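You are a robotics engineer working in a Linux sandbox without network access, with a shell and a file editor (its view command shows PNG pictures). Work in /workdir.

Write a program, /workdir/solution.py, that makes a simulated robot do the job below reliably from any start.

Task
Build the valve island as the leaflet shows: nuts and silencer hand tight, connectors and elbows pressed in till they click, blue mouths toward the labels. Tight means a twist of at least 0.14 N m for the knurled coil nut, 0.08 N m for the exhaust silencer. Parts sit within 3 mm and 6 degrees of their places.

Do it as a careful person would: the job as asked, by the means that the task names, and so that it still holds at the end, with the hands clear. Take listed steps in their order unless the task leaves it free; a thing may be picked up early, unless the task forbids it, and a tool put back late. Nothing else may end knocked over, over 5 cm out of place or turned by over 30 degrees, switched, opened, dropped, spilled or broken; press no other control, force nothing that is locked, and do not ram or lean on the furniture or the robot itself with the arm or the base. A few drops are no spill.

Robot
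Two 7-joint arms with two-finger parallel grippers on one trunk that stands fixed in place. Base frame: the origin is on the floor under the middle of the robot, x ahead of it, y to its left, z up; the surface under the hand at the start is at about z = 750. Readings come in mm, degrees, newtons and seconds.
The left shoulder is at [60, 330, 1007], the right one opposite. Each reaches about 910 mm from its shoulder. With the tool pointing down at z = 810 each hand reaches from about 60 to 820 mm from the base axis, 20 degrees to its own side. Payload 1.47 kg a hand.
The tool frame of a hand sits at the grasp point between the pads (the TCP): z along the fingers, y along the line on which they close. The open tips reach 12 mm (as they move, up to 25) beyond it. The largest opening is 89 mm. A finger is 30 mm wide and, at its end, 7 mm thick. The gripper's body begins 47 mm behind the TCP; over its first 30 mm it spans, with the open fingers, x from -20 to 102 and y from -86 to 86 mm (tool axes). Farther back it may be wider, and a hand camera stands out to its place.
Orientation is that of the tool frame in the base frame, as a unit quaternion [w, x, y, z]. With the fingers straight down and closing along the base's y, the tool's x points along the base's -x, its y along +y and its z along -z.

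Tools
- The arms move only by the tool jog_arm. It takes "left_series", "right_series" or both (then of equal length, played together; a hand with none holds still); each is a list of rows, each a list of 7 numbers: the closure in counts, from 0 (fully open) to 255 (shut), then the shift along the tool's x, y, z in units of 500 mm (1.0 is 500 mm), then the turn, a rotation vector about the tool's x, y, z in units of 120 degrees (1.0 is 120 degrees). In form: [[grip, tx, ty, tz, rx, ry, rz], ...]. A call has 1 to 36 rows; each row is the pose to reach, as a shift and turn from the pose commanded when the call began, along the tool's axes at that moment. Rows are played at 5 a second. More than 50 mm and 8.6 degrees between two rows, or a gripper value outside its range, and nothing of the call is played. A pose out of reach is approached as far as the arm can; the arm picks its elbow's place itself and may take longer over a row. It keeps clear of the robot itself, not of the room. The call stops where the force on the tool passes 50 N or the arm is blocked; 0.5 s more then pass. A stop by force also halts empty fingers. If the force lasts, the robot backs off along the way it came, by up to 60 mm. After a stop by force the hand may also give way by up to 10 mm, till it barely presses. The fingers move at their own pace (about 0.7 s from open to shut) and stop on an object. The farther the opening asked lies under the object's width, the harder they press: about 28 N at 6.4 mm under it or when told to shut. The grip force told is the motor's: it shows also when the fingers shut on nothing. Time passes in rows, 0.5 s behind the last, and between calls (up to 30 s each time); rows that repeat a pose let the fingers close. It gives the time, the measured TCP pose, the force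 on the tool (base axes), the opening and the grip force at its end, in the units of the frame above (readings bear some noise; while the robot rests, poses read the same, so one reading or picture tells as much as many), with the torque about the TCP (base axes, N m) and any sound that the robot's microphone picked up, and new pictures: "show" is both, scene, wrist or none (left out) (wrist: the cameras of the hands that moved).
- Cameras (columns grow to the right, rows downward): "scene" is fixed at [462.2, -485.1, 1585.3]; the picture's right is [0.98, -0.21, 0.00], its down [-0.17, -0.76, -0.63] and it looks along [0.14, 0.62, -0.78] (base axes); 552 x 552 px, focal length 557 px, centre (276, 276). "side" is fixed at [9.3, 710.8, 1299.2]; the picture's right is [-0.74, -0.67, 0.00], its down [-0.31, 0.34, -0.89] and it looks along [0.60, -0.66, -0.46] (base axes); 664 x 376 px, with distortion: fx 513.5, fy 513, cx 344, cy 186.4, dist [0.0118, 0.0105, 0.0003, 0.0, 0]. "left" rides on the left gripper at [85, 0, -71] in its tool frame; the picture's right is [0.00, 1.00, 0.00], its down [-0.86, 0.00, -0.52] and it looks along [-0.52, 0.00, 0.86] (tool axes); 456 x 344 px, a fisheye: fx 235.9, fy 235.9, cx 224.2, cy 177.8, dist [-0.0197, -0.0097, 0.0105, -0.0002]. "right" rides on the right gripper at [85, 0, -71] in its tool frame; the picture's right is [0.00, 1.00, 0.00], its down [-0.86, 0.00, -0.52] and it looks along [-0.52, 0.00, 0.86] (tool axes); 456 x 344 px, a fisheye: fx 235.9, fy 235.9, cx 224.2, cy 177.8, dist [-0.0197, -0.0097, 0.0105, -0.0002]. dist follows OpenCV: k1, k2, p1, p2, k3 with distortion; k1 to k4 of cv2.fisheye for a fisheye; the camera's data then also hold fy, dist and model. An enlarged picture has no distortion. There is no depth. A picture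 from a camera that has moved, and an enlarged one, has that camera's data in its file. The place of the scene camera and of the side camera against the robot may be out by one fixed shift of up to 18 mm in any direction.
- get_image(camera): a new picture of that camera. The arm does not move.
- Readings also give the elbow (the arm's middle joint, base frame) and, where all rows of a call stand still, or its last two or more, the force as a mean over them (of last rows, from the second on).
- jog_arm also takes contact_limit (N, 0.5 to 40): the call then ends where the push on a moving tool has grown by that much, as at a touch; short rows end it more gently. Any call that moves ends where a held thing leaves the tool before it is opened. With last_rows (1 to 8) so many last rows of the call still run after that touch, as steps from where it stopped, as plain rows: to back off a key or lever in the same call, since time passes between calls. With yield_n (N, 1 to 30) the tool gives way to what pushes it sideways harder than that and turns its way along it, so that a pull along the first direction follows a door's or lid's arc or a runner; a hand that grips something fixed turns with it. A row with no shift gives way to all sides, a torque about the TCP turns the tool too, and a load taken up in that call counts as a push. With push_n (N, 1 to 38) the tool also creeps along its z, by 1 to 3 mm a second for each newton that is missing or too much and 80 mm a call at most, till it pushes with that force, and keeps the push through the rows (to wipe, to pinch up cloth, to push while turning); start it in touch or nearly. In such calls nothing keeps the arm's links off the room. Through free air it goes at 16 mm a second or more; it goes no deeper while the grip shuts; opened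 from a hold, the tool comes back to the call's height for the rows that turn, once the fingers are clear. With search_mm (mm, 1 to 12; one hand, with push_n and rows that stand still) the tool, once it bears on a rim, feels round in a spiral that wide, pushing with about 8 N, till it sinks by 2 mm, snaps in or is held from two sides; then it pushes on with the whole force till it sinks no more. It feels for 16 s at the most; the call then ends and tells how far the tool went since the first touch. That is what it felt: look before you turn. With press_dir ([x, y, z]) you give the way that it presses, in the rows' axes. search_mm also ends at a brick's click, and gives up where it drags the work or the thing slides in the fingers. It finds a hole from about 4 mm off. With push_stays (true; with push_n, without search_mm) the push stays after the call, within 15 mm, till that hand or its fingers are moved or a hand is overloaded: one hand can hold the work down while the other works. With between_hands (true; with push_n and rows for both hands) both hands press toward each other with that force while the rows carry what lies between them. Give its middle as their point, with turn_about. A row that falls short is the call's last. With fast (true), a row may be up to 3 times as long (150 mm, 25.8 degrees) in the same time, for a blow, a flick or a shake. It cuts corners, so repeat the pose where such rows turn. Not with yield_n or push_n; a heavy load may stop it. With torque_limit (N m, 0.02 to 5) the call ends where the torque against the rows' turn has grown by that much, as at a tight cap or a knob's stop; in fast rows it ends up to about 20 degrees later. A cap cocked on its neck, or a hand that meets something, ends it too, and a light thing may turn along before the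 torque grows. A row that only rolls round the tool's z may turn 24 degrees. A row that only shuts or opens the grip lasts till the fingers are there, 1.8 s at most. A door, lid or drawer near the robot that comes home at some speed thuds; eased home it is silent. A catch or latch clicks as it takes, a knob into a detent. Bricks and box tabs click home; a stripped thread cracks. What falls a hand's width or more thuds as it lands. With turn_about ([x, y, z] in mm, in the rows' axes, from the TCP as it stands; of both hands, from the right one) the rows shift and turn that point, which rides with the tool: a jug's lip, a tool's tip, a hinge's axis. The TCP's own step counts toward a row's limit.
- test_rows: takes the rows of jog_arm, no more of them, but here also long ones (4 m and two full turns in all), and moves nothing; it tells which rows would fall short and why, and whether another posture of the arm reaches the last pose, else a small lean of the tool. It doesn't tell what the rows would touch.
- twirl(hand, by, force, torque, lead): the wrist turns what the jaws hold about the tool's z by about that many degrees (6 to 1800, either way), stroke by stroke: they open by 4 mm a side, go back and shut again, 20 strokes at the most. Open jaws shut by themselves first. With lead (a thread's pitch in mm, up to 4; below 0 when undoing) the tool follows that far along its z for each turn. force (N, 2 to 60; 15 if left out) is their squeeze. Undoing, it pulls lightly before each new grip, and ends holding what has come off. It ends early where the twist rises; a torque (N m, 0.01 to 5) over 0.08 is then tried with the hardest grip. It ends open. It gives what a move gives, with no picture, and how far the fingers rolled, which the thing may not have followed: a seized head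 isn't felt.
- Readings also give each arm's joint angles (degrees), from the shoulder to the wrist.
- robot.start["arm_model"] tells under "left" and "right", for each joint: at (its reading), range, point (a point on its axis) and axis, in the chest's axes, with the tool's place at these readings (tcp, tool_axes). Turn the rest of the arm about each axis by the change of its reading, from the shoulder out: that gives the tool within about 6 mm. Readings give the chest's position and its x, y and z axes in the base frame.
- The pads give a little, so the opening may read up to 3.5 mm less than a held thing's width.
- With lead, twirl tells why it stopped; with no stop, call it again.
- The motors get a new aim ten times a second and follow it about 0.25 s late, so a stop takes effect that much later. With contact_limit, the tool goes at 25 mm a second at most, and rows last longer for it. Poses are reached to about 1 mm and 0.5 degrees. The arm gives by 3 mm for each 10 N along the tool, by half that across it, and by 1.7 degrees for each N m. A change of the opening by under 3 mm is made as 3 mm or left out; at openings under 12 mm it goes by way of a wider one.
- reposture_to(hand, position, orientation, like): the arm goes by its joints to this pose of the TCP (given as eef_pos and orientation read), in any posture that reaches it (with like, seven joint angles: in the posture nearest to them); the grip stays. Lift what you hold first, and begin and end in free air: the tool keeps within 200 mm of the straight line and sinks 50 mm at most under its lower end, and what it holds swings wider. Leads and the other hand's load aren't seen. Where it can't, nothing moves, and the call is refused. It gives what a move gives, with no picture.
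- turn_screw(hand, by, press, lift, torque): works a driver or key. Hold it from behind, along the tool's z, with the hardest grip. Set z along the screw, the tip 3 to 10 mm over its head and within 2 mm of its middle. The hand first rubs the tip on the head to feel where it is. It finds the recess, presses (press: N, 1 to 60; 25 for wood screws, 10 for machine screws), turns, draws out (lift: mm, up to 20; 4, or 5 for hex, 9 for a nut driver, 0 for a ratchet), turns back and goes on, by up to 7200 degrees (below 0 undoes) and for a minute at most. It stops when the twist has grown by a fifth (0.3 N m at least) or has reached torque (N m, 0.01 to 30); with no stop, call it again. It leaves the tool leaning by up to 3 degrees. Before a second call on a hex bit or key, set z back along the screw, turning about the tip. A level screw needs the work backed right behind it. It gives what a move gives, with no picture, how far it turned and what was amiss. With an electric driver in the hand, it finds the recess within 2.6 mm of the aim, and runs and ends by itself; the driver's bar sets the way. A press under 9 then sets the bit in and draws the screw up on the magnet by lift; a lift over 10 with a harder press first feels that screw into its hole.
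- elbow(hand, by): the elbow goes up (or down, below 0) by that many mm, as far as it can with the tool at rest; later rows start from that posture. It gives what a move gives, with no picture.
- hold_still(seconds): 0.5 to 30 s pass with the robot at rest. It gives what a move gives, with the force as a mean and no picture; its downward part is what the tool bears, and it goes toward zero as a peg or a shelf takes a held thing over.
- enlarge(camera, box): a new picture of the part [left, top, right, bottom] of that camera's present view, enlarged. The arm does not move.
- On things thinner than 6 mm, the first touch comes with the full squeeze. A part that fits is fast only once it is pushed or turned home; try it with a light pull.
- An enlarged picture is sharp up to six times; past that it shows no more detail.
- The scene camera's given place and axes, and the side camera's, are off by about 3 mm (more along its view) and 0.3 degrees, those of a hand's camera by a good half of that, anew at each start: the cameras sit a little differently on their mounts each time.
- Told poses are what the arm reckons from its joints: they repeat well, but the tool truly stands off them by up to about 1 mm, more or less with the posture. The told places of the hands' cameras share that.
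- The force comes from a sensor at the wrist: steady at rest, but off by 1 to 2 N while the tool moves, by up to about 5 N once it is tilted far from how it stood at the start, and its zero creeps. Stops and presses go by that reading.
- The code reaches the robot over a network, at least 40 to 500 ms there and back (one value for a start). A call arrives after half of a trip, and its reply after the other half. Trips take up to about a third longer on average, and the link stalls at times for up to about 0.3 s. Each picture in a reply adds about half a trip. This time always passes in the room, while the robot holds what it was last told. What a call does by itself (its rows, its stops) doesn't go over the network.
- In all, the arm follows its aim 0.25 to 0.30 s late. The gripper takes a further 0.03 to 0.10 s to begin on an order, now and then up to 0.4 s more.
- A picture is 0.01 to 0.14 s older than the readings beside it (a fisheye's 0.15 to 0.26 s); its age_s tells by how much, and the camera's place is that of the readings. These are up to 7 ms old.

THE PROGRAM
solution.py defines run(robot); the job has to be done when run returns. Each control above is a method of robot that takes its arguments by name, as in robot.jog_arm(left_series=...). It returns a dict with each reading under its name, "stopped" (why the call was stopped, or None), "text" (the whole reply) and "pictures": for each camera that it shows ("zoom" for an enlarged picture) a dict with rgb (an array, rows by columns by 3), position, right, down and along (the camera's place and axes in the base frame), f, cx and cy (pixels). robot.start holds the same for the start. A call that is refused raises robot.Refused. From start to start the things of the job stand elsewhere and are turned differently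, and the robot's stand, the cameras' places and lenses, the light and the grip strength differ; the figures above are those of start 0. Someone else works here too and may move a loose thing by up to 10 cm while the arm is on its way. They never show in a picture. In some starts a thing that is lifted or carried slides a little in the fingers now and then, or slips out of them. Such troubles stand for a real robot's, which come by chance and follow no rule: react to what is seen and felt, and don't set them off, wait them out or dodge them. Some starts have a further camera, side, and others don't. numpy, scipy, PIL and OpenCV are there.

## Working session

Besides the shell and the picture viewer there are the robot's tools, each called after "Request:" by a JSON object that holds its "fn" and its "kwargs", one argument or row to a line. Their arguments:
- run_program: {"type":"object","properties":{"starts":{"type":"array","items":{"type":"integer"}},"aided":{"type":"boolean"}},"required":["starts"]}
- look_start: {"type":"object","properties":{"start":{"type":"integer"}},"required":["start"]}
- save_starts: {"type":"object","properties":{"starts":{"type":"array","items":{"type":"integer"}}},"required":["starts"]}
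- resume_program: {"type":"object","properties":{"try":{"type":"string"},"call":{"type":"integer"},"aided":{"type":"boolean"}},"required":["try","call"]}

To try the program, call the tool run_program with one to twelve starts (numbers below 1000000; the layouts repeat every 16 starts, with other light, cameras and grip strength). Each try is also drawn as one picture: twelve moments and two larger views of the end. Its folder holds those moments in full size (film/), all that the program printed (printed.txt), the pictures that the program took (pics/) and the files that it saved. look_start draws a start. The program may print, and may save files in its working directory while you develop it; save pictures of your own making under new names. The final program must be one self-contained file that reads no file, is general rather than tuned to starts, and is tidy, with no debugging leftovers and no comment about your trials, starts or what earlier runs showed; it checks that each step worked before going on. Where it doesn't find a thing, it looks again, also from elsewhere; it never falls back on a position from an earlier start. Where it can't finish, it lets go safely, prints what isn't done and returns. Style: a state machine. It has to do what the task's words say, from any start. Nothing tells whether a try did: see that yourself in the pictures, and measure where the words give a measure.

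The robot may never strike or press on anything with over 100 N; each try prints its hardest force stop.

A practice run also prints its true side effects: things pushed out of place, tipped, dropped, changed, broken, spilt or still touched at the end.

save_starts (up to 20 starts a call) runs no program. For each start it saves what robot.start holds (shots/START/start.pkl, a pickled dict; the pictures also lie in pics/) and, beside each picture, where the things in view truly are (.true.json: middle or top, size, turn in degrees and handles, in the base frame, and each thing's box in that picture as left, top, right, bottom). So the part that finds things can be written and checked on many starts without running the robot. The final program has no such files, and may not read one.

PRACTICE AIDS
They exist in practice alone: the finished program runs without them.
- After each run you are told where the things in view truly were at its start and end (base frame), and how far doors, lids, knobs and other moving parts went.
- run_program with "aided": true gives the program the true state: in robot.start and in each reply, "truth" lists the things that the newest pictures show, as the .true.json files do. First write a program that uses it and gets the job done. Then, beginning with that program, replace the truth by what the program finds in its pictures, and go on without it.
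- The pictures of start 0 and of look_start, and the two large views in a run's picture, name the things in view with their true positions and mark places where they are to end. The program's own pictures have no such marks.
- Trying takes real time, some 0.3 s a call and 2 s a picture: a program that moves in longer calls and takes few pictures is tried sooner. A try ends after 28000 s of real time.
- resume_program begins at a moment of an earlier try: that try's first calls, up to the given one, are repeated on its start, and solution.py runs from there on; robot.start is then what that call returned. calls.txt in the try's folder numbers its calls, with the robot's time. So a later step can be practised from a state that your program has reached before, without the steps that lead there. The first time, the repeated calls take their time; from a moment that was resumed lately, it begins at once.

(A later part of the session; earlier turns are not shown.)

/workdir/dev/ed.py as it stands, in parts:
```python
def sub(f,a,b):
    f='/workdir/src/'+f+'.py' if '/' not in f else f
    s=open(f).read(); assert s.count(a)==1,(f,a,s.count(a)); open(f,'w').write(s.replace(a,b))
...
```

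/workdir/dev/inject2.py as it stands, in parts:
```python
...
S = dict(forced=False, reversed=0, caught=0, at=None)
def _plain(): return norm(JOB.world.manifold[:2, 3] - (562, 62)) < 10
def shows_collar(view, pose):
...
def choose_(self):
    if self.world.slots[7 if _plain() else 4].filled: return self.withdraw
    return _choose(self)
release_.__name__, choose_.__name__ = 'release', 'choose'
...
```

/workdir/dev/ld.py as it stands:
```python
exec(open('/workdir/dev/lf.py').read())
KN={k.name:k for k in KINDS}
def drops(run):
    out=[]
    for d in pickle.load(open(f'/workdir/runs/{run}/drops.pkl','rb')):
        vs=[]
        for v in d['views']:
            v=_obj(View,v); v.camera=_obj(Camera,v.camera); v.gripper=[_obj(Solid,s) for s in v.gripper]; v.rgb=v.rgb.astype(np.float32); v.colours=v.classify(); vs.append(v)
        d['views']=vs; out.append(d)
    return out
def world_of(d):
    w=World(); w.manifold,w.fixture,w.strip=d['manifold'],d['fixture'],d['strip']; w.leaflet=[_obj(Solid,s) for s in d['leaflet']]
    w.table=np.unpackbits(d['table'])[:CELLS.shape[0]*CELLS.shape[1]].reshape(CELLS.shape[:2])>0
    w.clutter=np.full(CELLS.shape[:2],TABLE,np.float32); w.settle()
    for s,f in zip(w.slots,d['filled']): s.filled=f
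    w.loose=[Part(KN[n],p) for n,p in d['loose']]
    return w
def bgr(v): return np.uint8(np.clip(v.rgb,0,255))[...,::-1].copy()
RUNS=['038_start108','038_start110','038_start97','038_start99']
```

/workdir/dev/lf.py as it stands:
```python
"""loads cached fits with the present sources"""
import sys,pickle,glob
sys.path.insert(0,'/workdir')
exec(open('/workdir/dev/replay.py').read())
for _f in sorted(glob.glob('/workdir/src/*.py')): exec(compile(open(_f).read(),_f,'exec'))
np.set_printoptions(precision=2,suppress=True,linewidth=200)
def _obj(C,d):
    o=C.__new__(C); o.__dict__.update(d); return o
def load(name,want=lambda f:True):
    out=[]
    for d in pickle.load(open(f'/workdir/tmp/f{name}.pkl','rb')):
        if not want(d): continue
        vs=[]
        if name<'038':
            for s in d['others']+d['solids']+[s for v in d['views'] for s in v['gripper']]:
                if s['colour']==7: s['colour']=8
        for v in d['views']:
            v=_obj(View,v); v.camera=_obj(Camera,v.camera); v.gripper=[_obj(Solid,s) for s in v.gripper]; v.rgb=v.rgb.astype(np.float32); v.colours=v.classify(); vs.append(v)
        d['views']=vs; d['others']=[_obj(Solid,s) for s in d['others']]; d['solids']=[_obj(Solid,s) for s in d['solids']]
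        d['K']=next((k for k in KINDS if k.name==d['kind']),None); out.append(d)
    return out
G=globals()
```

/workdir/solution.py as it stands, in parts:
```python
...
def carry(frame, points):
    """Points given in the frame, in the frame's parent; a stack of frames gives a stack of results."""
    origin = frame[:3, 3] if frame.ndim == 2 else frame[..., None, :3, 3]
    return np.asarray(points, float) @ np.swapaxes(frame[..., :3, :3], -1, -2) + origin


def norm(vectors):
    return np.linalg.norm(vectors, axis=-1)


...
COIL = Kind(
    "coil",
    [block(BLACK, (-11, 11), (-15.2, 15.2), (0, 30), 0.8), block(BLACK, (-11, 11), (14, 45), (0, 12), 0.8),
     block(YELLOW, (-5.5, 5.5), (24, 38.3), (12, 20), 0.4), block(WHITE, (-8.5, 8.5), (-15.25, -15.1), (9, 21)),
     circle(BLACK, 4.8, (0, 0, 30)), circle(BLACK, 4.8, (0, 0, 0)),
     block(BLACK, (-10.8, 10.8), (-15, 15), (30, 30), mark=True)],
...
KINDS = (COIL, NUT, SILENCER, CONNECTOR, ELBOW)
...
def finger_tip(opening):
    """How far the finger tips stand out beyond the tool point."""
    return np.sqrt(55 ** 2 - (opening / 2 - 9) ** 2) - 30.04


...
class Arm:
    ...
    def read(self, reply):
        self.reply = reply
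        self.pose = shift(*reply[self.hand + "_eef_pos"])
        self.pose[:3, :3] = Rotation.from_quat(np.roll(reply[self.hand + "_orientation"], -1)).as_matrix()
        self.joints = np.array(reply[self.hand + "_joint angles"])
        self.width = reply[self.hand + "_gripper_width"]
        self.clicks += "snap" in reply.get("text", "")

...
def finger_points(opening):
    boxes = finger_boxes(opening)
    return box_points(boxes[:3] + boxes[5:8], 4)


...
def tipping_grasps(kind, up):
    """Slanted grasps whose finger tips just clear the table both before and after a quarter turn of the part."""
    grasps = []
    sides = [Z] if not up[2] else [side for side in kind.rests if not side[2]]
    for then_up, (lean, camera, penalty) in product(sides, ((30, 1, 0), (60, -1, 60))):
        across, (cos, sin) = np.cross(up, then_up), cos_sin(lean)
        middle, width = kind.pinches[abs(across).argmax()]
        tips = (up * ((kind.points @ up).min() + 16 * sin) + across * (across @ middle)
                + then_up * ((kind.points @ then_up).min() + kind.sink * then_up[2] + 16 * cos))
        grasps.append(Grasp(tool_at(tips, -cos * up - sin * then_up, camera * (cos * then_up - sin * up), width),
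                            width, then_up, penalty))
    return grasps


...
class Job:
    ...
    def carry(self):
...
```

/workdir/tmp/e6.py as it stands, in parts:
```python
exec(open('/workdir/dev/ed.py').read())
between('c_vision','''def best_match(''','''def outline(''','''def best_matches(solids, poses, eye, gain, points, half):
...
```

```bash
cd /workdir; cat src/d_world.py; cat dev/ed.py dev/mk.sh
```

```text
# ------------------------------------------------------------------------------------------ the work place

CELL = 2.0
CORNER = np.array([100.0, -700.0])
CELLS = np.stack(np.meshgrid(np.arange(100, 1100, CELL), np.arange(-700, 700, CELL), [TABLE], indexing="ij"), -1)[:, :, 0]
LEVEL, TILTED = (2, 2, 0, 0, 0, 6), (1, 1, 1, 5, 5, 5)   # how far a guess at a part's pose may be off


def cells_of(points):
    cells = np.rint((points[..., :2] - CORNER) / CELL).astype(int)
    return np.clip(cells[..., 0], 0, CELLS.shape[0] - 1), np.clip(cells[..., 1], 0, CELLS.shape[1] - 1)


def raise_over(heights, solids):
    """Raises a height map to the tops of the solids."""
    for solid in solids:
        (left, near), (right, far) = np.transpose(cells_of(np.array([solid.points.min(0), solid.points.max(0)])))
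        patch = heights[left:right + 1, near:far + 1]
        above = CELLS[left:right + 1, near:far + 1].reshape(-1, 3) + 1000 * Z
        drop = cast([solid], above, np.tile(-Z, (len(above), 1)))[1]
        np.maximum(patch, (TABLE + 1000 - drop).reshape(patch.shape), out=patch, casting="unsafe")
    return heights


def yaws(period, step):
    return [turn(angle * Z) for angle in np.arange(0, max(period, 1), step)]


def likely_parts(kind, seed, clues, heights):
    """Parts near the seed, level and tilted, that lie low and cover the most of the clues; found by hill climbing."""
    points, normals, colours = kind.skin
    heights = cv2.erode(heights, round_brush(1))

    def scores(poses):
        spots = carry(poses, points)
        facing = [(clue.view.eye - seed) / norm(clue.view.eye - seed) @ poses[:, :3, :3] @ normals.T for clue in clues]
        covered = np.mean([clue.at(spots, colours) * area.clip(0) for clue, area in zip(clues, facing)], 0).sum(1)
        sunk = (heights[cells_of(spots)] - spots[..., 2]).clip(0, 3).mean(1)
        return covered - 0.15 * sunk - 0.002 * poses[:, 2, 3]

    def jiggled(poses, count, spread):
        poses = np.repeat(poses, count, 0)
        steps = RANDOM.normal(0, spread, (len(poses), 6))
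        poses[:, :3, :3] = Rotation.from_rotvec(steps[:, 3:], degrees=True).as_matrix() @ poses[:, :3, :3]
        poses[:, :3, 3] += steps[:, :3]
        return poses

    def climb(start, climbers, freedom):
        poses = jiggled([start], 60 * climbers, np.repeat((kind.radius / 3, 180), 3) * freedom)
        poses = poses[scores(poses).argsort()[-climbers:]]
        for size in np.geomspace(1.3, 0.12, 16):
            broods = jiggled(poses, 16, np.repeat((3, 15), 3) * size * freedom).reshape(-1, 16, 4, 4)
            broods[:, 0] = poses
            poses = broods[np.arange(climbers), scores(broods.reshape(-1, 4, 4)).reshape(-1, 16).argmax(1)]
        return poses[scores(poses).argsort()[::-1]] @ shift(*-kind.middle)

    floor = np.percentile(heights[cells_of(grid(seed, 4, 2))], 30)
    level = [climb(shift(*seed[:2], floor) @ kind.resting(up) @ shift(*kind.middle), 5, (1, 1, 0, 0, 0, 1))[0]
             for up in kind.rests]
    tilted = climb(shift(*seed), 40, 1)
    if not kind.period:
        tilted = [pose @ turn(np.degrees(np.arctan2(pose[2, 1], pose[2, 0])) * Z) for pose in tilted]
    return ([Part(kind, pose, floor > TABLE) for pose in level]
            + [Part(kind, tilted[index], True) for index in distinct(tilted, 28)[:8]])


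def shows_collar(view, pose):
    """Whether a flat nut has its collar up: then a shaded step runs between its bore and its rim."""
    top = carry(pose, 7.5 * Z) + 5.5 * Z
    toward = (view.eye - top) * (1, 1, 0)
    ways = np.array([carry(turn(angle * Z), toward / norm(toward)) for angle in range(-70, 71, 10)])
    light = sample(view.rgb, view.project(top + ways[:, None] * np.c_[4.5:9.6:0.25])).sum(2) + 1
    brim = np.minimum(np.maximum.accumulate(light, 1), np.maximum.accumulate(light[:, ::-1], 1)[:, ::-1])
    return np.median((brim - light).max(1) / light.max(1)) > 0.065


@dataclass(eq=False)
class Slot:
    """A part's place on the manifold."""
    kind: Kind
    seat: np.ndarray
    filled: bool = False
    fast: bool = False    # its part has clicked, or borne its twist


class World:
    """What is known of the table: the fixed things, the loose parts and the fitted ones."""

    def __init__(self):
        self.manifold = self.fixture = self.strip = self.table = self.clutter = None
        self.leaflet, self.loose = [], []
        self.riddles = []   # the places of things that a single picture didn't make out
        self.slots = [Slot(kind, shift(*seat)) for kind in KINDS for seat in kind.seats]
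        self.ground = np.full(CELLS.shape[:2], TABLE + 200, np.float32)

    @property
    def middle(self):
        return carry(self.manifold, 88 * X)

    def island(self, without=None):
        """The manifold with what is fitted to it, in its own frame."""
        return MANIFOLD + [solid for slot in self.slots if slot.filled and slot is not without
                           for solid in placed(slot.kind.solids, slot.seat)]

    def fixed_solids(self, without=None):
        return placed(self.island(without), self.manifold) + self.surroundings()

    def surroundings(self):
        return placed(FIXTURE, self.fixture) + placed(STRIP, self.strip) + self.leaflet

    def loose_solids(self, without=None):
        return [solid for part in self.loose if part is not without for solid in part.solids]

    def heights(self, without=None):
        fitted = self.island()[len(MANIFOLD):]
        return raise_over(self.ground.copy(), (fitted and placed(fitted, self.manifold)) + self.loose_solids(without))

    def map_out(self, views):
        """Finds the manifold, the strip, the leaflet and the table's edges; tells whether they were all there."""
        total, weights = np.zeros((*CELLS.shape[:2], ANY), np.float32), np.zeros(CELLS.shape[:2], np.float32)
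        for view in views:
            pixels = view.project(CELLS)
            weight = np.clip(np.minimum(pixels, view.size - pixels).min(2), 0, None) ** 3
            total += sample(view.colours, pixels) * weight[..., None]
            weights += weight
        seen = total / (weights[..., None] + 1e-9)
        bulky = cv2.morphologyEx(np.uint8(seen[..., GREEN] < 0.5), cv2.MORPH_OPEN, round_brush(30 / CELL))
        self.fixture = self.manifold = self.locate(MANIFOLD + FIXTURE, PLATE_TOP, 360, seen, weights == 0, views)
        if self.manifold is None:
            return False
        level = np.full(CELLS.shape[:2], TABLE, np.float32)
        covered = cv2.dilate(np.uint8(raise_over(level.copy(), placed(FIXTURE, self.fixture)) > TABLE), round_brush(3))
        self.strip = self.locate(STRIP, STRIP_TOP, 180, seen, (bulky | covered) > 0, views)
        if self.strip is None:
            return False
        near_fixture = cv2.dilate(covered, round_brush(50 / CELL)) > 0
        bulky[near_fixture] = 0
        behind_front_edge = np.cumsum(bulky == 0, axis=0) * CELL > 20
        self.table = behind_front_edge & (abs(CELLS[..., 1]) < 640) & (CELLS[..., 0] < 900)
        self.table &= cv2.dilate(bulky, round_brush(12 / CELL)) == 0
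        self.find_leaflet(bulky & (seen[..., WHITE] > 0.5) & (CELLS[..., 0] > self.manifold[0, 3]))
        sloped = cv2.dilate(np.uint8(raise_over(level.copy(), self.leaflet) > TABLE), round_brush(4)) > 0
        level[(bulky > 0) & (weights > 0) & behind_front_edge & ~sloped & (seen[..., WHITE] < 0.5)] = TABLE + 220
        self.clutter = level
        self.settle()
        return True

    def settle(self):
        self.ground = raise_over(self.clutter.copy(), placed(MANIFOLD, self.manifold) + self.surroundings())

    def is_on_manifold(self, part):
        x, y, z = carry(inv(self.manifold), part.middle)
        return -40 < x < 216 and -62 < y < 58 and z > 0

    @staticmethod
    def locate(solids, top, period, seen, hidden, views):
        """The pose of a fixed thing: roughly from the map of colours, then from its edges in the pictures."""
        gain = gains(seen, np.where(hidden, ANY, GREEN))[::2, ::2]
        points = CELLS[::2, ::2]
        centre = points[len(points) // 2, points.shape[1] // 2]
        corners = np.concatenate([solid.points for solid in solids])
        middle = (corners.min(0) + corners.max(0)) / 2 * (1, 1, 0)
        poses = [shift(*centre[:2], top) @ yaw @ shift(*-middle) for yaw in yaws(period, 5)]
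        pose, score, area = best_matches(solids, poses, centre + 1e4 * Z, gain, points, norm(corners - middle).max())[0]
        near = [view for view in views if view.inside(view.project(carry(pose, middle)), -60)]
        if score < 0.4 * area or not near:
            return None
        pose, support = fit(solids, pose, near, [], (8, 8, 0, 0, 0, 4), shift(*carry(pose, middle)), (14, 10, 6, 4, 2.5))
        return pose if support > 0.2 else None

    def find_leaflet(self, white):
        count, labels, stats, _ = cv2.connectedComponentsWithStats(np.uint8(white))
        if count < 2 or stats[1:, cv2.CC_STAT_AREA].max() * CELL ** 2 < 8000:
            return
        sheet = labels == 1 + stats[1:, cv2.CC_STAT_AREA].argmax()
        columns = np.flatnonzero(sheet.any(0))
        front = CELLS[sheet.argmax(0)[columns], columns]
        lines = []
        for yaw in np.arange(-45, 45, 0.5):
            ahead, across = carry(turn(-yaw * Z), front)[:, :2].T
            on_line = abs(ahead - np.percentile(ahead, 25)) < 4
            lines.append((on_line.sum(), yaw, ahead[on_line].mean(), across[on_line].min(), across[on_line].max()))
        _, yaw, ahead, right, left = max(lines)
        pose = turn(yaw * Z) @ shift(ahead - 4, (left + right) / 2, TABLE)
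        self.leaflet = placed([leaflet_solid(left - right + 70)], pose)

    def chart(self, view, centre, half, step, known):
        """A level grid of points, the gains that the picture gives there against the known things, and their colours."""
        points = grid(centre, half, step)
        rays = points.reshape(-1, 3) - view.eye
        expected, far = cast(known + view.gripper, view.eye, rays)
        in_front = far < norm(rays) * (1 - 10 / (view.eye[2] - centre[2]))
        pixels = view.project(points)
        expected = np.where(in_front | ~view.inside(pixels).ravel(), ANY, expected).reshape(pixels.shape[:2])
        return points, gains(sample(view.colours, pixels), expected), expected

    def support(self, view, part, known):
        """How well the picture bears the part out (about 1 at best), its area in sight, and its whole area."""
        step = part.kind.radius / 22
        points, gain, expected = self.chart(view, part.middle, part.kind.radius * 1.3, step, known)
        look = cast(part.solids, view.eye, points.reshape(-1, 3) - view.eye)[0].reshape(expected.shape)
        values = np.take_along_axis(gain, look[..., None], -1)[..., 0] * (look != expected)
        values = values[np.isin(look, part.kind.colours)]
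        in_sight = np.count_nonzero(values)
        return values.sum() / max(in_sight, 1), in_sight * step ** 2, len(values) * step ** 2

    def rests(self, kind, view, pixel):
        """The heights on which a part seen at this pixel may rest, each with the sides that may be up."""
        ray = view.rays(pixel[None])[0]
        for floor, sides in [(TABLE, kind.rests)] + [(STRIP_TOP - kind.depth, [Z])] * bool(kind.holes):
            spot = view.eye + ray * (floor + 10 + (floor > TABLE) * kind.depth - view.eye[2]) / ray[2]
            if floor == TABLE or (abs(self.ground[cells_of(grid(spot, 24, 4))] - STRIP_TOP) < 1).any():
                yield floor, sides, spot

    def may_rest(self, part, floor):
        if floor > TABLE:
            return any(norm((carry(self.strip, x * X) - part.pose[:3, 3])[:2]) < 5 for x in part.kind.holes)
        return self.ground[cells_of(grid(part.middle, 4, 2))].min() < TABLE + 7 and self.table[cells_of(part.middle)]

    def is_borne(self, part, heights):
        """Whether the part is over the table and lies on something."""
        points = carry(part.pose, part.kind.middle + part.kind.skin[0])
        gaps = points[:, 2] - cv2.dilate(heights, round_brush(2))[cells_of(points)]
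        return self.table[cells_of(part.middle)] and gaps.min() < 8

    def identify(self, view, pixel, kinds, known, reach=16):
        """The part that best explains what is seen round the pixel, or None."""
        guesses = []
        for kind in kinds:
            half, step = kind.radius * 1.25, max(1.2, kind.radius / 15)
            for floor, rests, spot in self.rests(kind, view, pixel):
                points, gain, _ = self.chart(view, spot, half + reach, step, known)
                for up in rests:
                    poses = [shift(*spot[:2], floor) @ yaw @ kind.resting(up)
                             for yaw in yaws(kind.period if abs(up[2]) else 360, 15)]
                    favour = 1.25 if up is rests[0] or abs(up @ rests[0]) > 0.5 > abs(up[2]) else 1
                    matches = best_matches(kind.solids, poses, view.eye, gain, points, half)
                    matches = [matches[index] for index in distinct([match[0] for match in matches], 50)[:3]]
                    guesses += [(score, Part(kind, pose), favour) for pose, score, area in matches
                                if score > max(0.35 * area, 0.9 * matches[0][1]) and self.may_rest(Part(kind, pose), floor)]
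        best = max((guess[0] for guess in guesses), default=0)
        part = self.best_of([(part, favour) for score, part, favour in guesses if score > 0.7 * best], [view], known)
        return part if part and view.inside(view.project(carry(part.pose, part.kind.points)), -2).all() else None

    def judge(self, part, views, known):
        """Fits the part to the pictures; gives how much of them it explains, and the share of its edges found."""
        part.pose, edges = fit(part.kind.solids, part.pose, views, known, LEVEL if part.level else TILTED,
                               shift(*part.middle))
        supports, in_sight, _ = np.transpose([self.support(view, part, known) for view in views])
        gain = supports @ in_sight
        return gain * (0.5 + edges) * (gain > 0.4 * in_sight.sum() > 40), edges

    def best_of(self, guesses, views, known, least_edges=0.0):
        """The best of these pairs of a part and the favour that it gets, or None if the pictures bear none out."""
        best, most = None, 0
        for part, favour in guesses:
            merit, edges = self.judge(part, views, known)
            if merit * favour > most and edges >= least_edges:
                best, most = part, merit * favour
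        return best

    def update(self, view):
        """Corrects or drops the loose parts that should be in the picture, and adds those that it shows besides."""
        fixed = self.fixed_solids()
        for part in [part for part in self.loose if view.inside(view.project(part.middle))]:
            others = fixed + self.loose_solids(part)
            support, in_sight, area = self.support(view, part, others)
            if in_sight > 0.6 * area and support < 0.3:
                self.loose.remove(part)
            elif in_sight > 0.8 * area and self.judge(part, [view], others)[1] < 0.7 and not part.lodged:
                part.pose = (self.identify(view, view.project(part.middle), [part.kind], others) or part).pose
        pixels = view.lattice(3)
        rays = view.rays(pixels.reshape(-1, 2))
        seen = sample(view.colours, pixels)
        spots = view.eye + rays * ((TABLE + 10 - view.eye[2]) / np.minimum(rays[:, 2:], -0.05))
        spots = spots.reshape(*pixels.shape[:2], 3)
        area = abs(np.cross(*np.gradient(spots, axis=(0, 1)))[..., 2])
        known = fixed + self.loose_solids()
        expected = cast(known + view.gripper, view.eye, rays)[0].reshape(area.shape)
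        odd = np.uint8((gains(seen, expected).max(2) > 0.5) & self.table[cells_of(spots)] & (area < 60))
        brush = round_brush(max(1, 2.2 / np.sqrt(np.median(area))))
        for _ in range(24):
            odd = cv2.morphologyEx(odd, cv2.MORPH_OPEN, brush)
            if not odd.any():
                break
            depth = cv2.distanceTransform(odd, cv2.DIST_L2, 3)
            peak = np.unravel_index(depth.argmax(), odd.shape)
            labels = cv2.connectedComponents(odd)[1]
            blob = (labels == labels[peak]) & (norm(spots - spots[peak]) < 35)
            amount = (seen * area[..., None])[blob].sum(0)[:METAL]
            kinds = [kind for kind in KINDS if amount[kind.solids[0].colour] > max(60, 0.25 * amount.sum())]
            whole = view.inside(pixels[blob], 4).all()
            part = self.identify(view, pixels[blob].mean(0), kinds, known) if whole else None
            if part:
                self.loose = [other for other in self.loose if norm(other.middle - part.middle) > 14] + [part]
                known = fixed + self.loose_solids()
                blob = (cast(part.solids, view.eye, rays)[0] != GREEN).reshape(odd.shape)
                blob[peak] = True
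            elif whole and kinds and (depth[peak] - 0.5) ** 2 * area[peak] > 20:
                self.riddles.append(spots[peak])
            odd[blob] = 0

    def examine(self, views, centre):
        """Finds the parts round the centre, however they lie, from pictures taken from several sides."""
        for view in views:
            self.update(view)
        self.riddles = [spot for spot in self.riddles if norm(spot - centre) > 140]
        fixed = self.fixed_solids()
        for part in list(self.loose):
            showing = [view for view in views if view.inside(view.project(part.middle), 20)]
            if len(showing) > 1 and abs(part.middle - centre).max() < 140:
                merit, edges = self.judge(part, showing, fixed + self.loose_solids(part))
                if part.lodged or not merit or edges < 0.6:
                    self.loose.remove(part)
        spots = np.concatenate([grid((*centre[:2], z), 150, 3).reshape(-1, 3) for z in TABLE + np.arange(8, 96, 4)])
        spots = spots[self.table[cells_of(spots)]]
        colours, clues = [BLACK, WHITE, RED, BROWN], None
        for _ in range(12):
            if not clues:
                known, heights = fixed + self.loose_solids(), self.heights()
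                clues = [Clue(view, known) for view in views]
                over = spots[:, 2] - heights[cells_of(spots)]
                evidence = np.mean([clue.at(spots[:, None], colours, broad=True) for clue in clues], 0)
                evidence *= np.where(over > 0, 1 - abs(over - 10) / 100, 0)[:, None]
            if evidence.max() < 0.35:
                break
            spot, colour = np.unravel_index(evidence.argmax(), evidence.shape)
            guesses = [(part, 1.1 if part.level else 1) for kind in KINDS if kind.solids[0].colour == colours[colour]
                       for part in likely_parts(kind, spots[spot], clues, heights)]
            part = self.best_of(guesses, views, known, least_edges=0.35)
            if part and self.is_borne(part, heights):
                self.loose.append(part)
                clues = None
            apart = norm(spots - spots[spot]) > 15
            spots, evidence = spots[apart], evidence[apart]
def sub(f,a,b):
    f='/workdir/src/'+f+'.py' if '/' not in f else f
    s=open(f).read(); assert s.count(a)==1,(f,a,s.count(a)); open(f,'w').write(s.replace(a,b))
def between(f,a,z,b):
    f='/workdir/src/'+f+'.py' if '/' not in f else f
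    s=open(f).read(); assert s.count(a)==1,(f,a,s.count(a)); i=s.index(a); j=s.index(z,i) if z else len(s); open(f,'w').write(s[:i]+b+s[j:])
cd /workdir; cat src/*.py > solution.py; [ "$1" = clean ] || cat dev/spy.py >> solution.py; python3 -c "compile(open('solution.py').read(),'s','exec')"; wc -l solution.py
```

```bash
cd /workdir; cat > tmp/e1.py <<'E'
exec(open('/workdir/dev/ed.py').read())
sub('f_plan',"""        middle, width = kind.pinches[abs(across).argmax()]
        tips = (up * ((kind.points @ up).min() + 16 * sin) + across * (across @ middle)
                + then_up * ((kind.points @ then_up).min() + kind.sink * then_up[2] + 16 * cos))
""","""        middle, width = kind.pinches[abs(across).argmax()]
        sink = min(kind.sink, kind.sink * then_up[2])
        tips = (up * ((kind.points @ up).min() + 16 * sin) + across * (across @ middle)
                + then_up * ((kind.points @ then_up).min() + sink + 16 * cos))
""")
sub('/workdir/dev/inject2.py',"""    if self.world.slots[7 if _plain() else 4].filled: return self.withdraw
""","""    s = self.world.slots
    if s[1].kind is COIL: s.insert(1, s.pop(4))
    if s[1].filled: return self.withdraw
""")
sub('/workdir/dev/inject2.py',"def _plain(): return norm(JOB.world.manifold[:2, 3] - (562, 62)) < 10","def _plain(): return False")
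E
python3 tmp/e1.py; sh dev/mk.sh && cat dev/inject2.py >> solution.py
cat > tmp/t50.py <<'E'
exec(open('/workdir/dev/ld.py').read())
for k in KINDS:
    for up in k.rests:
        if up[2]>0: continue
        for g in tipping_grasps(k,up):
            tips=carry(g.tool,finger_tip(g.width)*Z)
            fp=carry(g.tool,finger_points(g.width))
            print(k.name,up,g.then_up,tips.round(1),'clear pick',((fp@up).min()-(k.points@up).min()).round(1),'place',((fp@g.then_up).min()-(k.points@g.then_up).min()).round(1))
E
python3 tmp/t50.py; grep -n "INJECT\|COLLAR" runs/045_start97/log.txt | head -20
```

```text
2033 solution.py
coil [1. 0. 0.] [0. 0. 1.] [-3.  15.  13.9] clear pick 1.4 place 1.4
coil [1. 0. 0.] [0. 0. 1.] [ 2.9 15.   8. ] clear pick 1.4 place 1.4
coil [-1. -0. -0.] [0. 0. 1.] [ 3.  15.  13.9] clear pick 1.4 place 1.4
coil [-1. -0. -0.] [0. 0. 1.] [-2.9 15.   8. ] clear pick 1.4 place 1.4
coil [0. 1. 0.] [0. 0. 1.] [ 0.  -7.3 13.9] clear pick 1.4 place 1.4
coil [0. 1. 0.] [0. 0. 1.] [ 0.  -1.4  8. ] clear pick 1.4 place 1.4
coil [-0. -0. -1.] [1. 0. 0.] [ 2.9 15.  22. ] clear pick 1.4 place 1.4
coil [-0. -0. -1.] [1. 0. 0.] [-3.  15.  16.1] clear pick 1.4 place 1.4
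coil [-0. -0. -1.] [-1. -0. -0.] [-2.9 15.  22. ] clear pick 1.4 place 1.4
coil [-0. -0. -1.] [-1. -0. -0.] [ 3.  15.  16.1] clear pick 1.4 place 1.4
coil [-0. -0. -1.] [0. 1. 0.] [ 0.  -1.4 22. ] clear pick 1.4 place 1.4
coil [-0. -0. -1.] [0. 1. 0.] [ 0.  -7.3 16.1] clear pick 1.4 place 1.4
nut [1. 0. 0.] [0. 0. 1.] [-2.2  0.   6.9] clear pick 1.4 place -5.6
nut [1. 0. 0.] [0. 0. 1.] [3.7 0.  1. ] clear pick 1.4 place -5.6
nut [-0. -0. -1.] [1. 0. 0.] [-3.3  0.   5. ] clear pick 1.4 place -5.6
nut [-0. -0. -1.] [1. 0. 0.] [-9.2  0.  -0.9] clear pick 1.4 place -5.6
silencer [1. 0. 0.] [0. 0. 1.] [-0.   0.  21.2] clear pick 1.4 place 8.7
silencer [1. 0. 0.] [0. 0. 1.] [ 5.9  0.  15.3] clear pick 1.4 place 8.7
silencer [-0. -0. -1.] [1. 0. 0.] [ 5.9  0.  31. ] clear pick 1.4 place 1.4
silencer [-0. -0. -1.] [1. 0. 0.] [-0.   0.  25.1] clear pick 1.4 place 1.4
connector [1. 0. 0.] [0. 0. 1.] [-3.   0.  13.9] clear pick 1.4 place 1.4
connector [1. 0. 0.] [0. 0. 1.] [2.9 0.  8. ] clear pick 1.4 place 1.4
connector [0. 1. 0.] [0. 0. 1.] [ 0.  -5.4 13.9] clear pick 1.4 place 1.4
connector [0. 1. 0.] [0. 0. 1.] [0.  0.5 8. ] clear pick 1.4 place 1.4
connector [-0. -0. -1.] [1. 0. 0.] [ 2.9  0.  19. ] clear pick 1.4 place 1.4
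connector [-0. -0. -1.] [1. 0. 0.] [-3.   0.  13.1] clear pick 1.4 place 1.4
connector [-0. -0. -1.] [0. 1. 0.] [ 0.   0.5 19. ] clear pick 1.4 place 1.4
connector [-0. -0. -1.] [0. 1. 0.] [ 0.  -5.4 13.1] clear pick 1.4 place 1.4
elbow [1. 0. 0.] [0. 0. 1.] [ 0.9 -7.6 20.9] clear pick 1.4 place 8.4
elbow [1. 0. 0.] [0. 0. 1.] [ 6.8 -7.6 15. ] clear pick 1.4 place 8.4
elbow [-1. -0. -0.] [0. 0. 1.] [-0.9 -7.6 20.9] clear pick 1.4 place 8.4
elbow [-1. -0. -0.] [0. 0. 1.] [-6.8 -7.6 15. ] clear pick 1.4 place 8.4
elbow [0. 1. 0.] [0. 0. 1.] [  0.  -14.1  20.9] clear pick 1.4 place 8.4
elbow [0. 1. 0.] [0. 0. 1.] [ 0.  -8.2 15. ] clear pick 1.4 place 8.4
176:    COLLAR #156 reach real False said True TRUTH [621.0, 144.0, 756.0] yaw 4.0 tilt 0 z [750.0, 763.0] vs [621.4 144.5 756.5]
194:INJECT state {'forced': True, 'reversed': 0, 'caught': 0, 'at': array([560. , 260. , 760.1])}
203:INJECT reversed
207:INJECT reversed
225:INJECT state {'forced': True, 'reversed': 1, 'caught': 0, 'at': array([500. , 260. , 756.5])}
233:    COLLAR #200 reach real True said True TRUTH [500.0, 260.0, 756.0] yaw -34.0 tilt 180 z [750.0, 763.0] vs [498.3 260.5 756.5]
269:    COLLAR #267 reach real True said True TRUTH [504.0, 251.0, 756.0] yaw -33.0 tilt 180 z [750.0, 763.0] vs [503.1 252.1 756.5]
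304:    COLLAR #333 reach real True said True TRUTH [556.0, 265.0, 756.0] yaw -23.0 tilt 180 z [750.0, 763.0] vs [555.7 262.3 756.5]
339:    COLLAR #399 reach real True said True TRUTH [559.0, 268.0, 756.0] yaw -25.0 tilt 180 z [750.0, 763.0] vs [560.1 266.4 756.5]
374:    COLLAR #465 reach real False said False TRUTH [690.0, 147.0, 756.0] yaw 162.0 tilt 0 z [750.0, 763.0] vs [689.7 147.7 756.5]
385:    COLLAR #473 measure_hold real False said False TRUTH [512.0, 62.0, 847.0] yaw 152.0 tilt 1 z [840.0, 854.0] vs [511.8  62.2 846.9]
```

Request:
{"fn": "run_program", "kwargs": {
  "starts": [97,110,136,167],
  "aided": true
}}

```text
start 97: the program ran to its end; ended at 557 s after 357 calls; force stops 0; side effects: none; picture: runs/046_start97/film.png
truly, at the start (base frame, mm): valve coil middle [365.0, 29.0, 765.0], turned -46.0 degrees; valve coil middle [565.0, 200.0, 765.0], turned 102.0 degrees; valve coil middle [453.0, 165.0, 765.0], turned -17.0 degrees; valve coil middle [629.0, 286.0, 765.0], turned 139.0 degrees; knurled coil nut middle [621.0, 144.0, 756.0], turned 4.0 degrees; knurled coil nut middle [690.0, 147.0, 756.0], turned 162.0 degrees; knurled coil nut middle [377.0, 333.0, 756.0], turned -139.0 degrees; knurled coil nut middle [373.0, 186.0, 756.0], turned 1.0 degrees; coil connector middle [308.0, -162.0, 761.0], turned 6.0 degrees; coil connector middle [544.0, -371.0, 761.0], turned -115.0 degrees; coil connector middle [436.0, -217.0, 761.0], turned 41.0 degrees; coil connector middle [290.0, -255.0, 761.0], turned -118.0 degrees; air elbow middle [659.0, -31.0, 757.0], turned 129.0 degrees; air elbow middle [702.0, -129.0, 757.0], turned 105.0 degrees; air elbow middle [621.0, 67.0, 757.0], turned 119.0 degrees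; air elbow middle [369.0, -64.0, 757.0], turned -164.0 degrees
truly, at the end (base frame, mm): valve coil middle [528.0, 62.0, 797.0], turned -90.0 degrees; valve coil middle [565.0, 200.0, 765.0], turned 102.0 degrees; valve coil middle [453.0, 165.0, 765.0], turned -17.0 degrees; valve coil middle [629.0, 286.0, 765.0], turned 139.0 degrees; knurled coil nut middle [512.0, 62.0, 818.0], turned 11.0 degrees; knurled coil nut middle [690.0, 147.0, 756.0], turned 162.0 degrees; knurled coil nut middle [377.0, 333.0, 756.0], turned -139.0 degrees; knurled coil nut middle [373.0, 186.0, 756.0], turned 1.0 degrees; coil connector middle [308.0, -162.0, 761.0], turned 6.0 degrees; coil connector middle [544.0, -371.0, 761.0], turned -115.0 degrees; coil connector middle [436.0, -217.0, 761.0], turned 41.0 degrees; coil connector middle [290.0, -255.0, 761.0], turned -118.0 degrees; air elbow middle [659.0, -31.0, 757.0], turned 129.0 degrees; air elbow middle [702.0, -129.0, 757.0], turned 105.0 degrees; air elbow middle [621.0, 67.0, 757.0], turned 119.0 degrees; air elbow middle [369.0, -64.0, 757.0], turned -164.0 degrees
grasp: the part isn't held as it should be
grasp: the part isn't held as it should be
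Not done: coil not in place, coil not in place, coil not in place, nut not in place, nut not in place, nut not in place, silencer not in place, connector not in place, connector not in place, connector not in place, connector not in place, elbow not in place, elbow not in place, elbow not in place, elbow not in place

start 110: the program ran to its end; ended at 460 s after 238 calls; force stops 0; side effects: none; picture: runs/046_start110/film.png
truly, at the start (base frame, mm): valve coil middle [621.0, 204.0, 765.0], turned 109.0 degrees; valve coil middle [512.0, 247.0, 765.0], turned 100.0 degrees; valve coil middle [730.0, -8.0, 765.0], turned 161.0 degrees; valve coil middle [478.0, 185.0, 765.0], turned 64.0 degrees; knurled coil nut middle [561.0, 326.0, 756.0], turned 39.0 degrees; knurled coil nut middle [371.0, 146.0, 756.0], turned -38.0 degrees; knurled coil nut middle [675.0, 99.0, 756.0], turned -78.0 degrees; knurled coil nut middle [637.0, 21.0, 756.0], turned 120.0 degrees; coil connector middle [670.0, -65.0, 761.0], turned 142.0 degrees; coil connector middle [541.0, -230.0, 761.0], turned -73.0 degrees; coil connector middle [673.0, -125.0, 761.0], turned 56.0 degrees; coil connector middle [400.0, -53.0, 761.0], turned 106.0 degrees; air elbow middle [724.0, -197.0, 757.0], turned 131.0 degrees; air elbow middle [455.0, -231.0, 757.0], turned -122.0 degrees; air elbow middle [368.0, 39.0, 757.0], turned -141.0 degrees; air elbow middle [585.0, -100.0, 759.0], turned 15.0 degrees
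truly, at the end (base frame, mm): valve coil middle [527.0, 62.0, 797.0], turned -90.0 degrees; valve coil middle [512.0, 247.0, 765.0], turned 100.0 degrees; valve coil middle [730.0, -8.0, 765.0], turned 161.0 degrees; valve coil middle [478.0, 185.0, 765.0], turned 64.0 degrees; knurled coil nut middle [561.0, 326.0, 756.0], turned 39.0 degrees; knurled coil nut middle [371.0, 146.0, 756.0], turned -38.0 degrees; knurled coil nut middle [675.0, 99.0, 756.0], turned -78.0 degrees; knurled coil nut middle [512.0, 62.0, 818.0], turned 105.0 degrees; coil connector middle [670.0, -65.0, 761.0], turned 142.0 degrees; coil connector middle [541.0, -230.0, 761.0], turned -73.0 degrees; coil connector middle [673.0, -125.0, 761.0], turned 56.0 degrees; coil connector middle [400.0, -53.0, 761.0], turned 106.0 degrees; air elbow middle [724.0, -197.0, 757.0], turned 131.0 degrees; air elbow middle [455.0, -231.0, 757.0], turned -122.0 degrees; air elbow middle [368.0, 39.0, 757.0], turned -141.0 degrees; air elbow middle [585.0, -100.0, 759.0], turned 15.0 degrees
Not done: coil not in place, coil not in place, coil not in place, nut not in place, nut not in place, nut not in place, silencer not in place, connector not in place, connector not in place, connector not in place, connector not in place, elbow not in place, elbow not in place, elbow not in place, elbow not in place

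start 136: the program ran to its end; ended at 381 s after 227 calls; force stops 0; side effects: none; picture: runs/046_start136/film.png
truly, at the start (base frame, mm): valve coil middle [353.0, -30.0, 765.0], turned -76.0 degrees; valve coil middle [494.0, 202.0, 765.0], turned 93.0 degrees; valve coil middle [664.0, 249.0, 765.0], turned -159.0 degrees; valve coil middle [399.0, 269.0, 765.0], turned 136.0 degrees; knurled coil nut middle [431.0, 85.0, 756.0], turned 18.0 degrees; knurled coil nut middle [373.0, -101.0, 756.0], turned 133.0 degrees; knurled coil nut middle [598.0, 94.0, 756.0], turned 126.0 degrees; knurled coil nut middle [367.0, 58.0, 756.0], turned -125.0 degrees; coil connector middle [528.0, -446.0, 761.0], turned -94.0 degrees; coil connector middle [350.0, -209.0, 761.0], turned 53.0 degrees; coil connector middle [673.0, -96.0, 761.0], turned 154.0 degrees; coil connector middle [768.0, -297.0, 761.0], turned 83.0 degrees; air elbow middle [677.0, -271.0, 757.0], turned -95.0 degrees; air elbow middle [666.0, -29.0, 757.0], turned -6.0 degrees; air elbow middle [531.0, -302.0, 757.0], turned 141.0 degrees; air elbow middle [308.0, -378.0, 757.0], turned -57.0 degrees
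truly, at the end (base frame, mm): valve coil middle [528.0, 12.0, 797.0], turned -90.0 degrees; valve coil middle [494.0, 202.0, 765.0], turned 93.0 degrees; valve coil middle [664.0, 249.0, 765.0], turned -159.0 degrees; valve coil middle [399.0, 269.0, 765.0], turned 136.0 degrees; knurled coil nut middle [512.0, 12.0, 818.0], turned 82.0 degrees; knurled coil nut middle [373.0, -101.0, 756.0], turned 133.0 degrees; knurled coil nut middle [598.0, 94.0, 756.0], turned 126.0 degrees; knurled coil nut middle [312.0, 60.0, 756.0], turned -124.0 degrees; coil connector middle [528.0, -446.0, 761.0], turned -94.0 degrees; coil connector middle [350.0, -209.0, 761.0], turned 53.0 degrees; coil connector middle [673.0, -96.0, 761.0], turned 154.0 degrees; coil connector middle [768.0, -297.0, 761.0], turned 83.0 degrees; air elbow middle [677.0, -271.0, 757.0], turned -95.0 degrees; air elbow middle [666.0, -29.0, 757.0], turned -6.0 degrees; air elbow middle [531.0, -302.0, 757.0], turned 141.0 degrees; air elbow middle [308.0, -378.0, 757.0], turned -57.0 degrees
Not done: coil not in place, coil not in place, coil not in place, nut not in place, nut not in place, nut not in place, silencer not in place, connector not in place, connector not in place, connector not in place, connector not in place, elbow not in place, elbow not in place, elbow not in place, elbow not in place

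start 167: the program ran to its end; ended at 478 s after 251 calls; force stops 0; side effects: none; picture: runs/046_start167/film.png
truly, at the start (base frame, mm): valve coil middle [470.0, 239.0, 765.0], turned -169.0 degrees; valve coil middle [436.0, 136.0, 765.0], turned -157.0 degrees; valve coil middle [582.0, 234.0, 765.0], turned -169.0 degrees; valve coil middle [633.0, 149.0, 765.0], turned -17.0 degrees; knurled coil nut middle [430.0, -13.0, 756.0], turned 2.0 degrees; knurled coil nut middle [758.0, 55.0, 756.0], turned 5.0 degrees; knurled coil nut middle [535.0, 282.0, 756.0], turned -152.0 degrees; knurled coil nut middle [606.0, 345.0, 756.0], turned 33.0 degrees; coil connector middle [725.0, -272.0, 761.0], turned -129.0 degrees; coil connector middle [451.0, -288.0, 761.0], turned -136.0 degrees; coil connector middle [684.0, -389.0, 761.0], turned 115.0 degrees; coil connector middle [759.0, -219.0, 761.0], turned -80.0 degrees; air elbow middle [757.0, -130.0, 757.0], turned 142.0 degrees; air elbow middle [541.0, -268.0, 757.0], turned -60.0 degrees; air elbow middle [639.0, 79.0, 759.0], turned 8.0 degrees; air elbow middle [421.0, 55.0, 757.0], turned -142.0 degrees
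truly, at the end (base frame, mm): valve coil middle [470.0, 239.0, 765.0], turned -169.0 degrees; valve coil middle [436.0, 136.0, 765.0], turned -157.0 degrees; valve coil middle [582.0, 234.0, 765.0], turned -169.0 degrees; valve coil middle [576.0, 63.0, 797.0], turned -90.0 degrees; knurled coil nut middle [562.0, 62.0, 818.0], turned 176.0 degrees; knurled coil nut middle [758.0, 55.0, 756.0], turned 5.0 degrees; knurled coil nut middle [535.0, 282.0, 756.0], turned -152.0 degrees; knurled coil nut middle [606.0, 345.0, 756.0], turned 33.0 degrees; coil connector middle [725.0, -272.0, 761.0], turned -129.0 degrees; coil connector middle [451.0, -288.0, 761.0], turned -136.0 degrees; coil connector middle [684.0, -389.0, 761.0], turned 115.0 degrees; coil connector middle [759.0, -219.0, 761.0], turned -80.0 degrees; air elbow middle [757.0, -130.0, 757.0], turned 142.0 degrees; air elbow middle [541.0, -268.0, 757.0], turned -60.0 degrees; air elbow middle [639.0, 79.0, 759.0], turned 8.0 degrees; air elbow middle [421.0, 55.0, 757.0], turned -142.0 degrees
Not done: coil not in place, coil not in place, coil not in place, nut not in place, nut not in place, nut not in place, silencer not in place, connector not in place, connector not in place, connector not in place, connector not in place, elbow not in place, elbow not in place, elbow not in place, elbow not in place
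```

```bash
cd /workdir; for s in 97 110 136 167; do echo == $s; grep -n "INJECT\|COLLAR\|isn't\|upside" runs/046_start$s/log.txt | cut -c1-190; done
```

```text
== 97
86:    COLLAR #95 reach real False said True TRUTH [621.0, 144.0, 756.0] yaw 4.0 tilt 0 z [750.0, 763.0] vs [621.2 144.2 756.5]
105:INJECT state {'forced': True, 'reversed': 0, 'caught': 0, 'at': array([500. , 280. , 760.1])}
114:    COLLAR #117 reach real True said True TRUTH [504.0, 262.0, 756.0] yaw -9.0 tilt 180 z [750.0, 763.0] vs [503.4 265.1 756.5]
133:INJECT state {'forced': True, 'reversed': 0, 'caught': 0, 'at': array([500. , 340. , 760.1])}
142:INJECT reversed
146:    COLLAR #143 reach real False said False TRUTH [504.0, 338.0, 761.0] yaw -2.0 tilt 90 z [747.0, 774.0] vs [504.9 343.5 756.5]
153:SETBACK grasp the part isn't held as it should be
181:INJECT reversed
185:    COLLAR #212 reach real False said False TRUTH [507.0, 342.0, 761.0] yaw -32.0 tilt 90 z [747.0, 774.0] vs [510.3 346.7 756.5]
192:SETBACK grasp the part isn't held as it should be
220:INJECT reversed
224:INJECT reversed
241:INJECT state {'forced': True, 'reversed': 1, 'caught': 0, 'at': array([500. , 420. , 756.5])}
250:    COLLAR #300 reach real False said False TRUTH [500.0, 420.0, 756.0] yaw 37.0 tilt 0 z [750.0, 763.0] vs [500.1 419.8 756.5]
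261:    COLLAR #308 measure_hold real False said False TRUTH [514.0, 63.0, 847.0] yaw 28.0 tilt 1 z [840.0, 854.0] vs [513.7  62.3 846.2]
== 110
87:    COLLAR #96 reach real False said True TRUTH [637.0, 21.0, 756.0] yaw 120.0 tilt 0 z [750.0, 763.0] vs [636.7  21.5 756.5]
106:INJECT state {'forced': True, 'reversed': 0, 'caught': 0, 'at': array([620. , 220. , 760.1])}
124:    COLLAR #133 reach real True said True TRUTH [616.0, 197.0, 756.0] yaw -127.0 tilt 180 z [750.0, 763.0] vs [615.1 195.4 756.5]
143:INJECT state {'forced': True, 'reversed': 0, 'caught': 0, 'at': array([500. , 400. , 760.1])}
155:INJECT reversed
159:INJECT reversed
177:INJECT state {'forced': True, 'reversed': 1, 'caught': 0, 'at': array([500. , 460. , 756.5])}
185:    COLLAR #181 reach real False said False TRUTH [499.0, 461.0, 756.0] yaw 136.0 tilt 0 z [750.0, 763.0] vs [499.  461.6 756.5]
196:    COLLAR #189 measure_hold real False said False TRUTH [513.0, 62.0, 847.0] yaw 123.0 tilt 0 z [841.0, 854.0] vs [512.6  62.3 846.9]
== 136
86:    COLLAR #95 reach real False said True TRUTH [431.0, 85.0, 756.0] yaw 18.0 tilt 0 z [750.0, 763.0] vs [431.2  84.9 756.5]
106:INJECT state {'forced': True, 'reversed': 0, 'caught': 0, 'at': array([420. , 120. , 760.1])}
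123:    COLLAR #132 reach real True said True TRUTH [417.0, 94.0, 756.0] yaw -96.0 tilt 180 z [750.0, 763.0] vs [417.   94.2 756.5]
142:INJECT state {'forced': True, 'reversed': 0, 'caught': 0, 'at': array([420. , 120. , 760.1])}
159:    COLLAR #168 reach real False said False TRUTH [423.0, 97.0, 756.0] yaw -99.0 tilt 0 z [750.0, 763.0] vs [423.4  97.6 756.5]
172:    COLLAR #178 measure_hold real False said False TRUTH [512.0, 11.0, 847.0] yaw 90.0 tilt 0 z [841.0, 854.0] vs [513.3  11.3 846.7]
== 167
89:    COLLAR #96 reach real False said True TRUTH [430.0, -13.0, 756.0] yaw 2.0 tilt 0 z [750.0, 763.0] vs [430.7 -14.1 756.5]
109:INJECT state {'forced': True, 'reversed': 0, 'caught': 0, 'at': array([ 420. , -100. ,  760.1])}
118:INJECT reversed
122:INJECT reversed
140:INJECT state {'forced': True, 'reversed': 1, 'caught': 0, 'at': array([ 420. , -140. ,  756.5])}
149:    COLLAR #143 reach real True said True TRUTH [421.0, -139.0, 756.0] yaw 10.0 tilt 180 z [750.0, 763.0] vs [ 422.2 -139.4  756.5]
168:INJECT state {'forced': True, 'reversed': 1, 'caught': 0, 'at': array([ 420. , -120. ,  760.1])}
177:INJECT reversed
181:INJECT reversed
199:INJECT state {'forced': True, 'reversed': 2, 'caught': 0, 'at': array([ 480. , -220. ,  756.5])}
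208:    COLLAR #189 reach real False said False TRUTH [480.0, -221.0, 756.0] yaw -10.0 tilt 0 z [750.0, 763.0] vs [ 479.8 -220.2  756.5]
212:    COLLAR #193 reach real False said False TRUTH [480.0, -221.0, 756.0] yaw -10.0 tilt 0 z [750.0, 763.0] vs [ 480.2 -220.6  756.5]
224:    COLLAR #202 measure_hold real False said False TRUTH [562.0, 61.0, 850.0] yaw -161.0 tilt 1 z [843.0, 857.0] vs [562.2  62.7 849.2]
```

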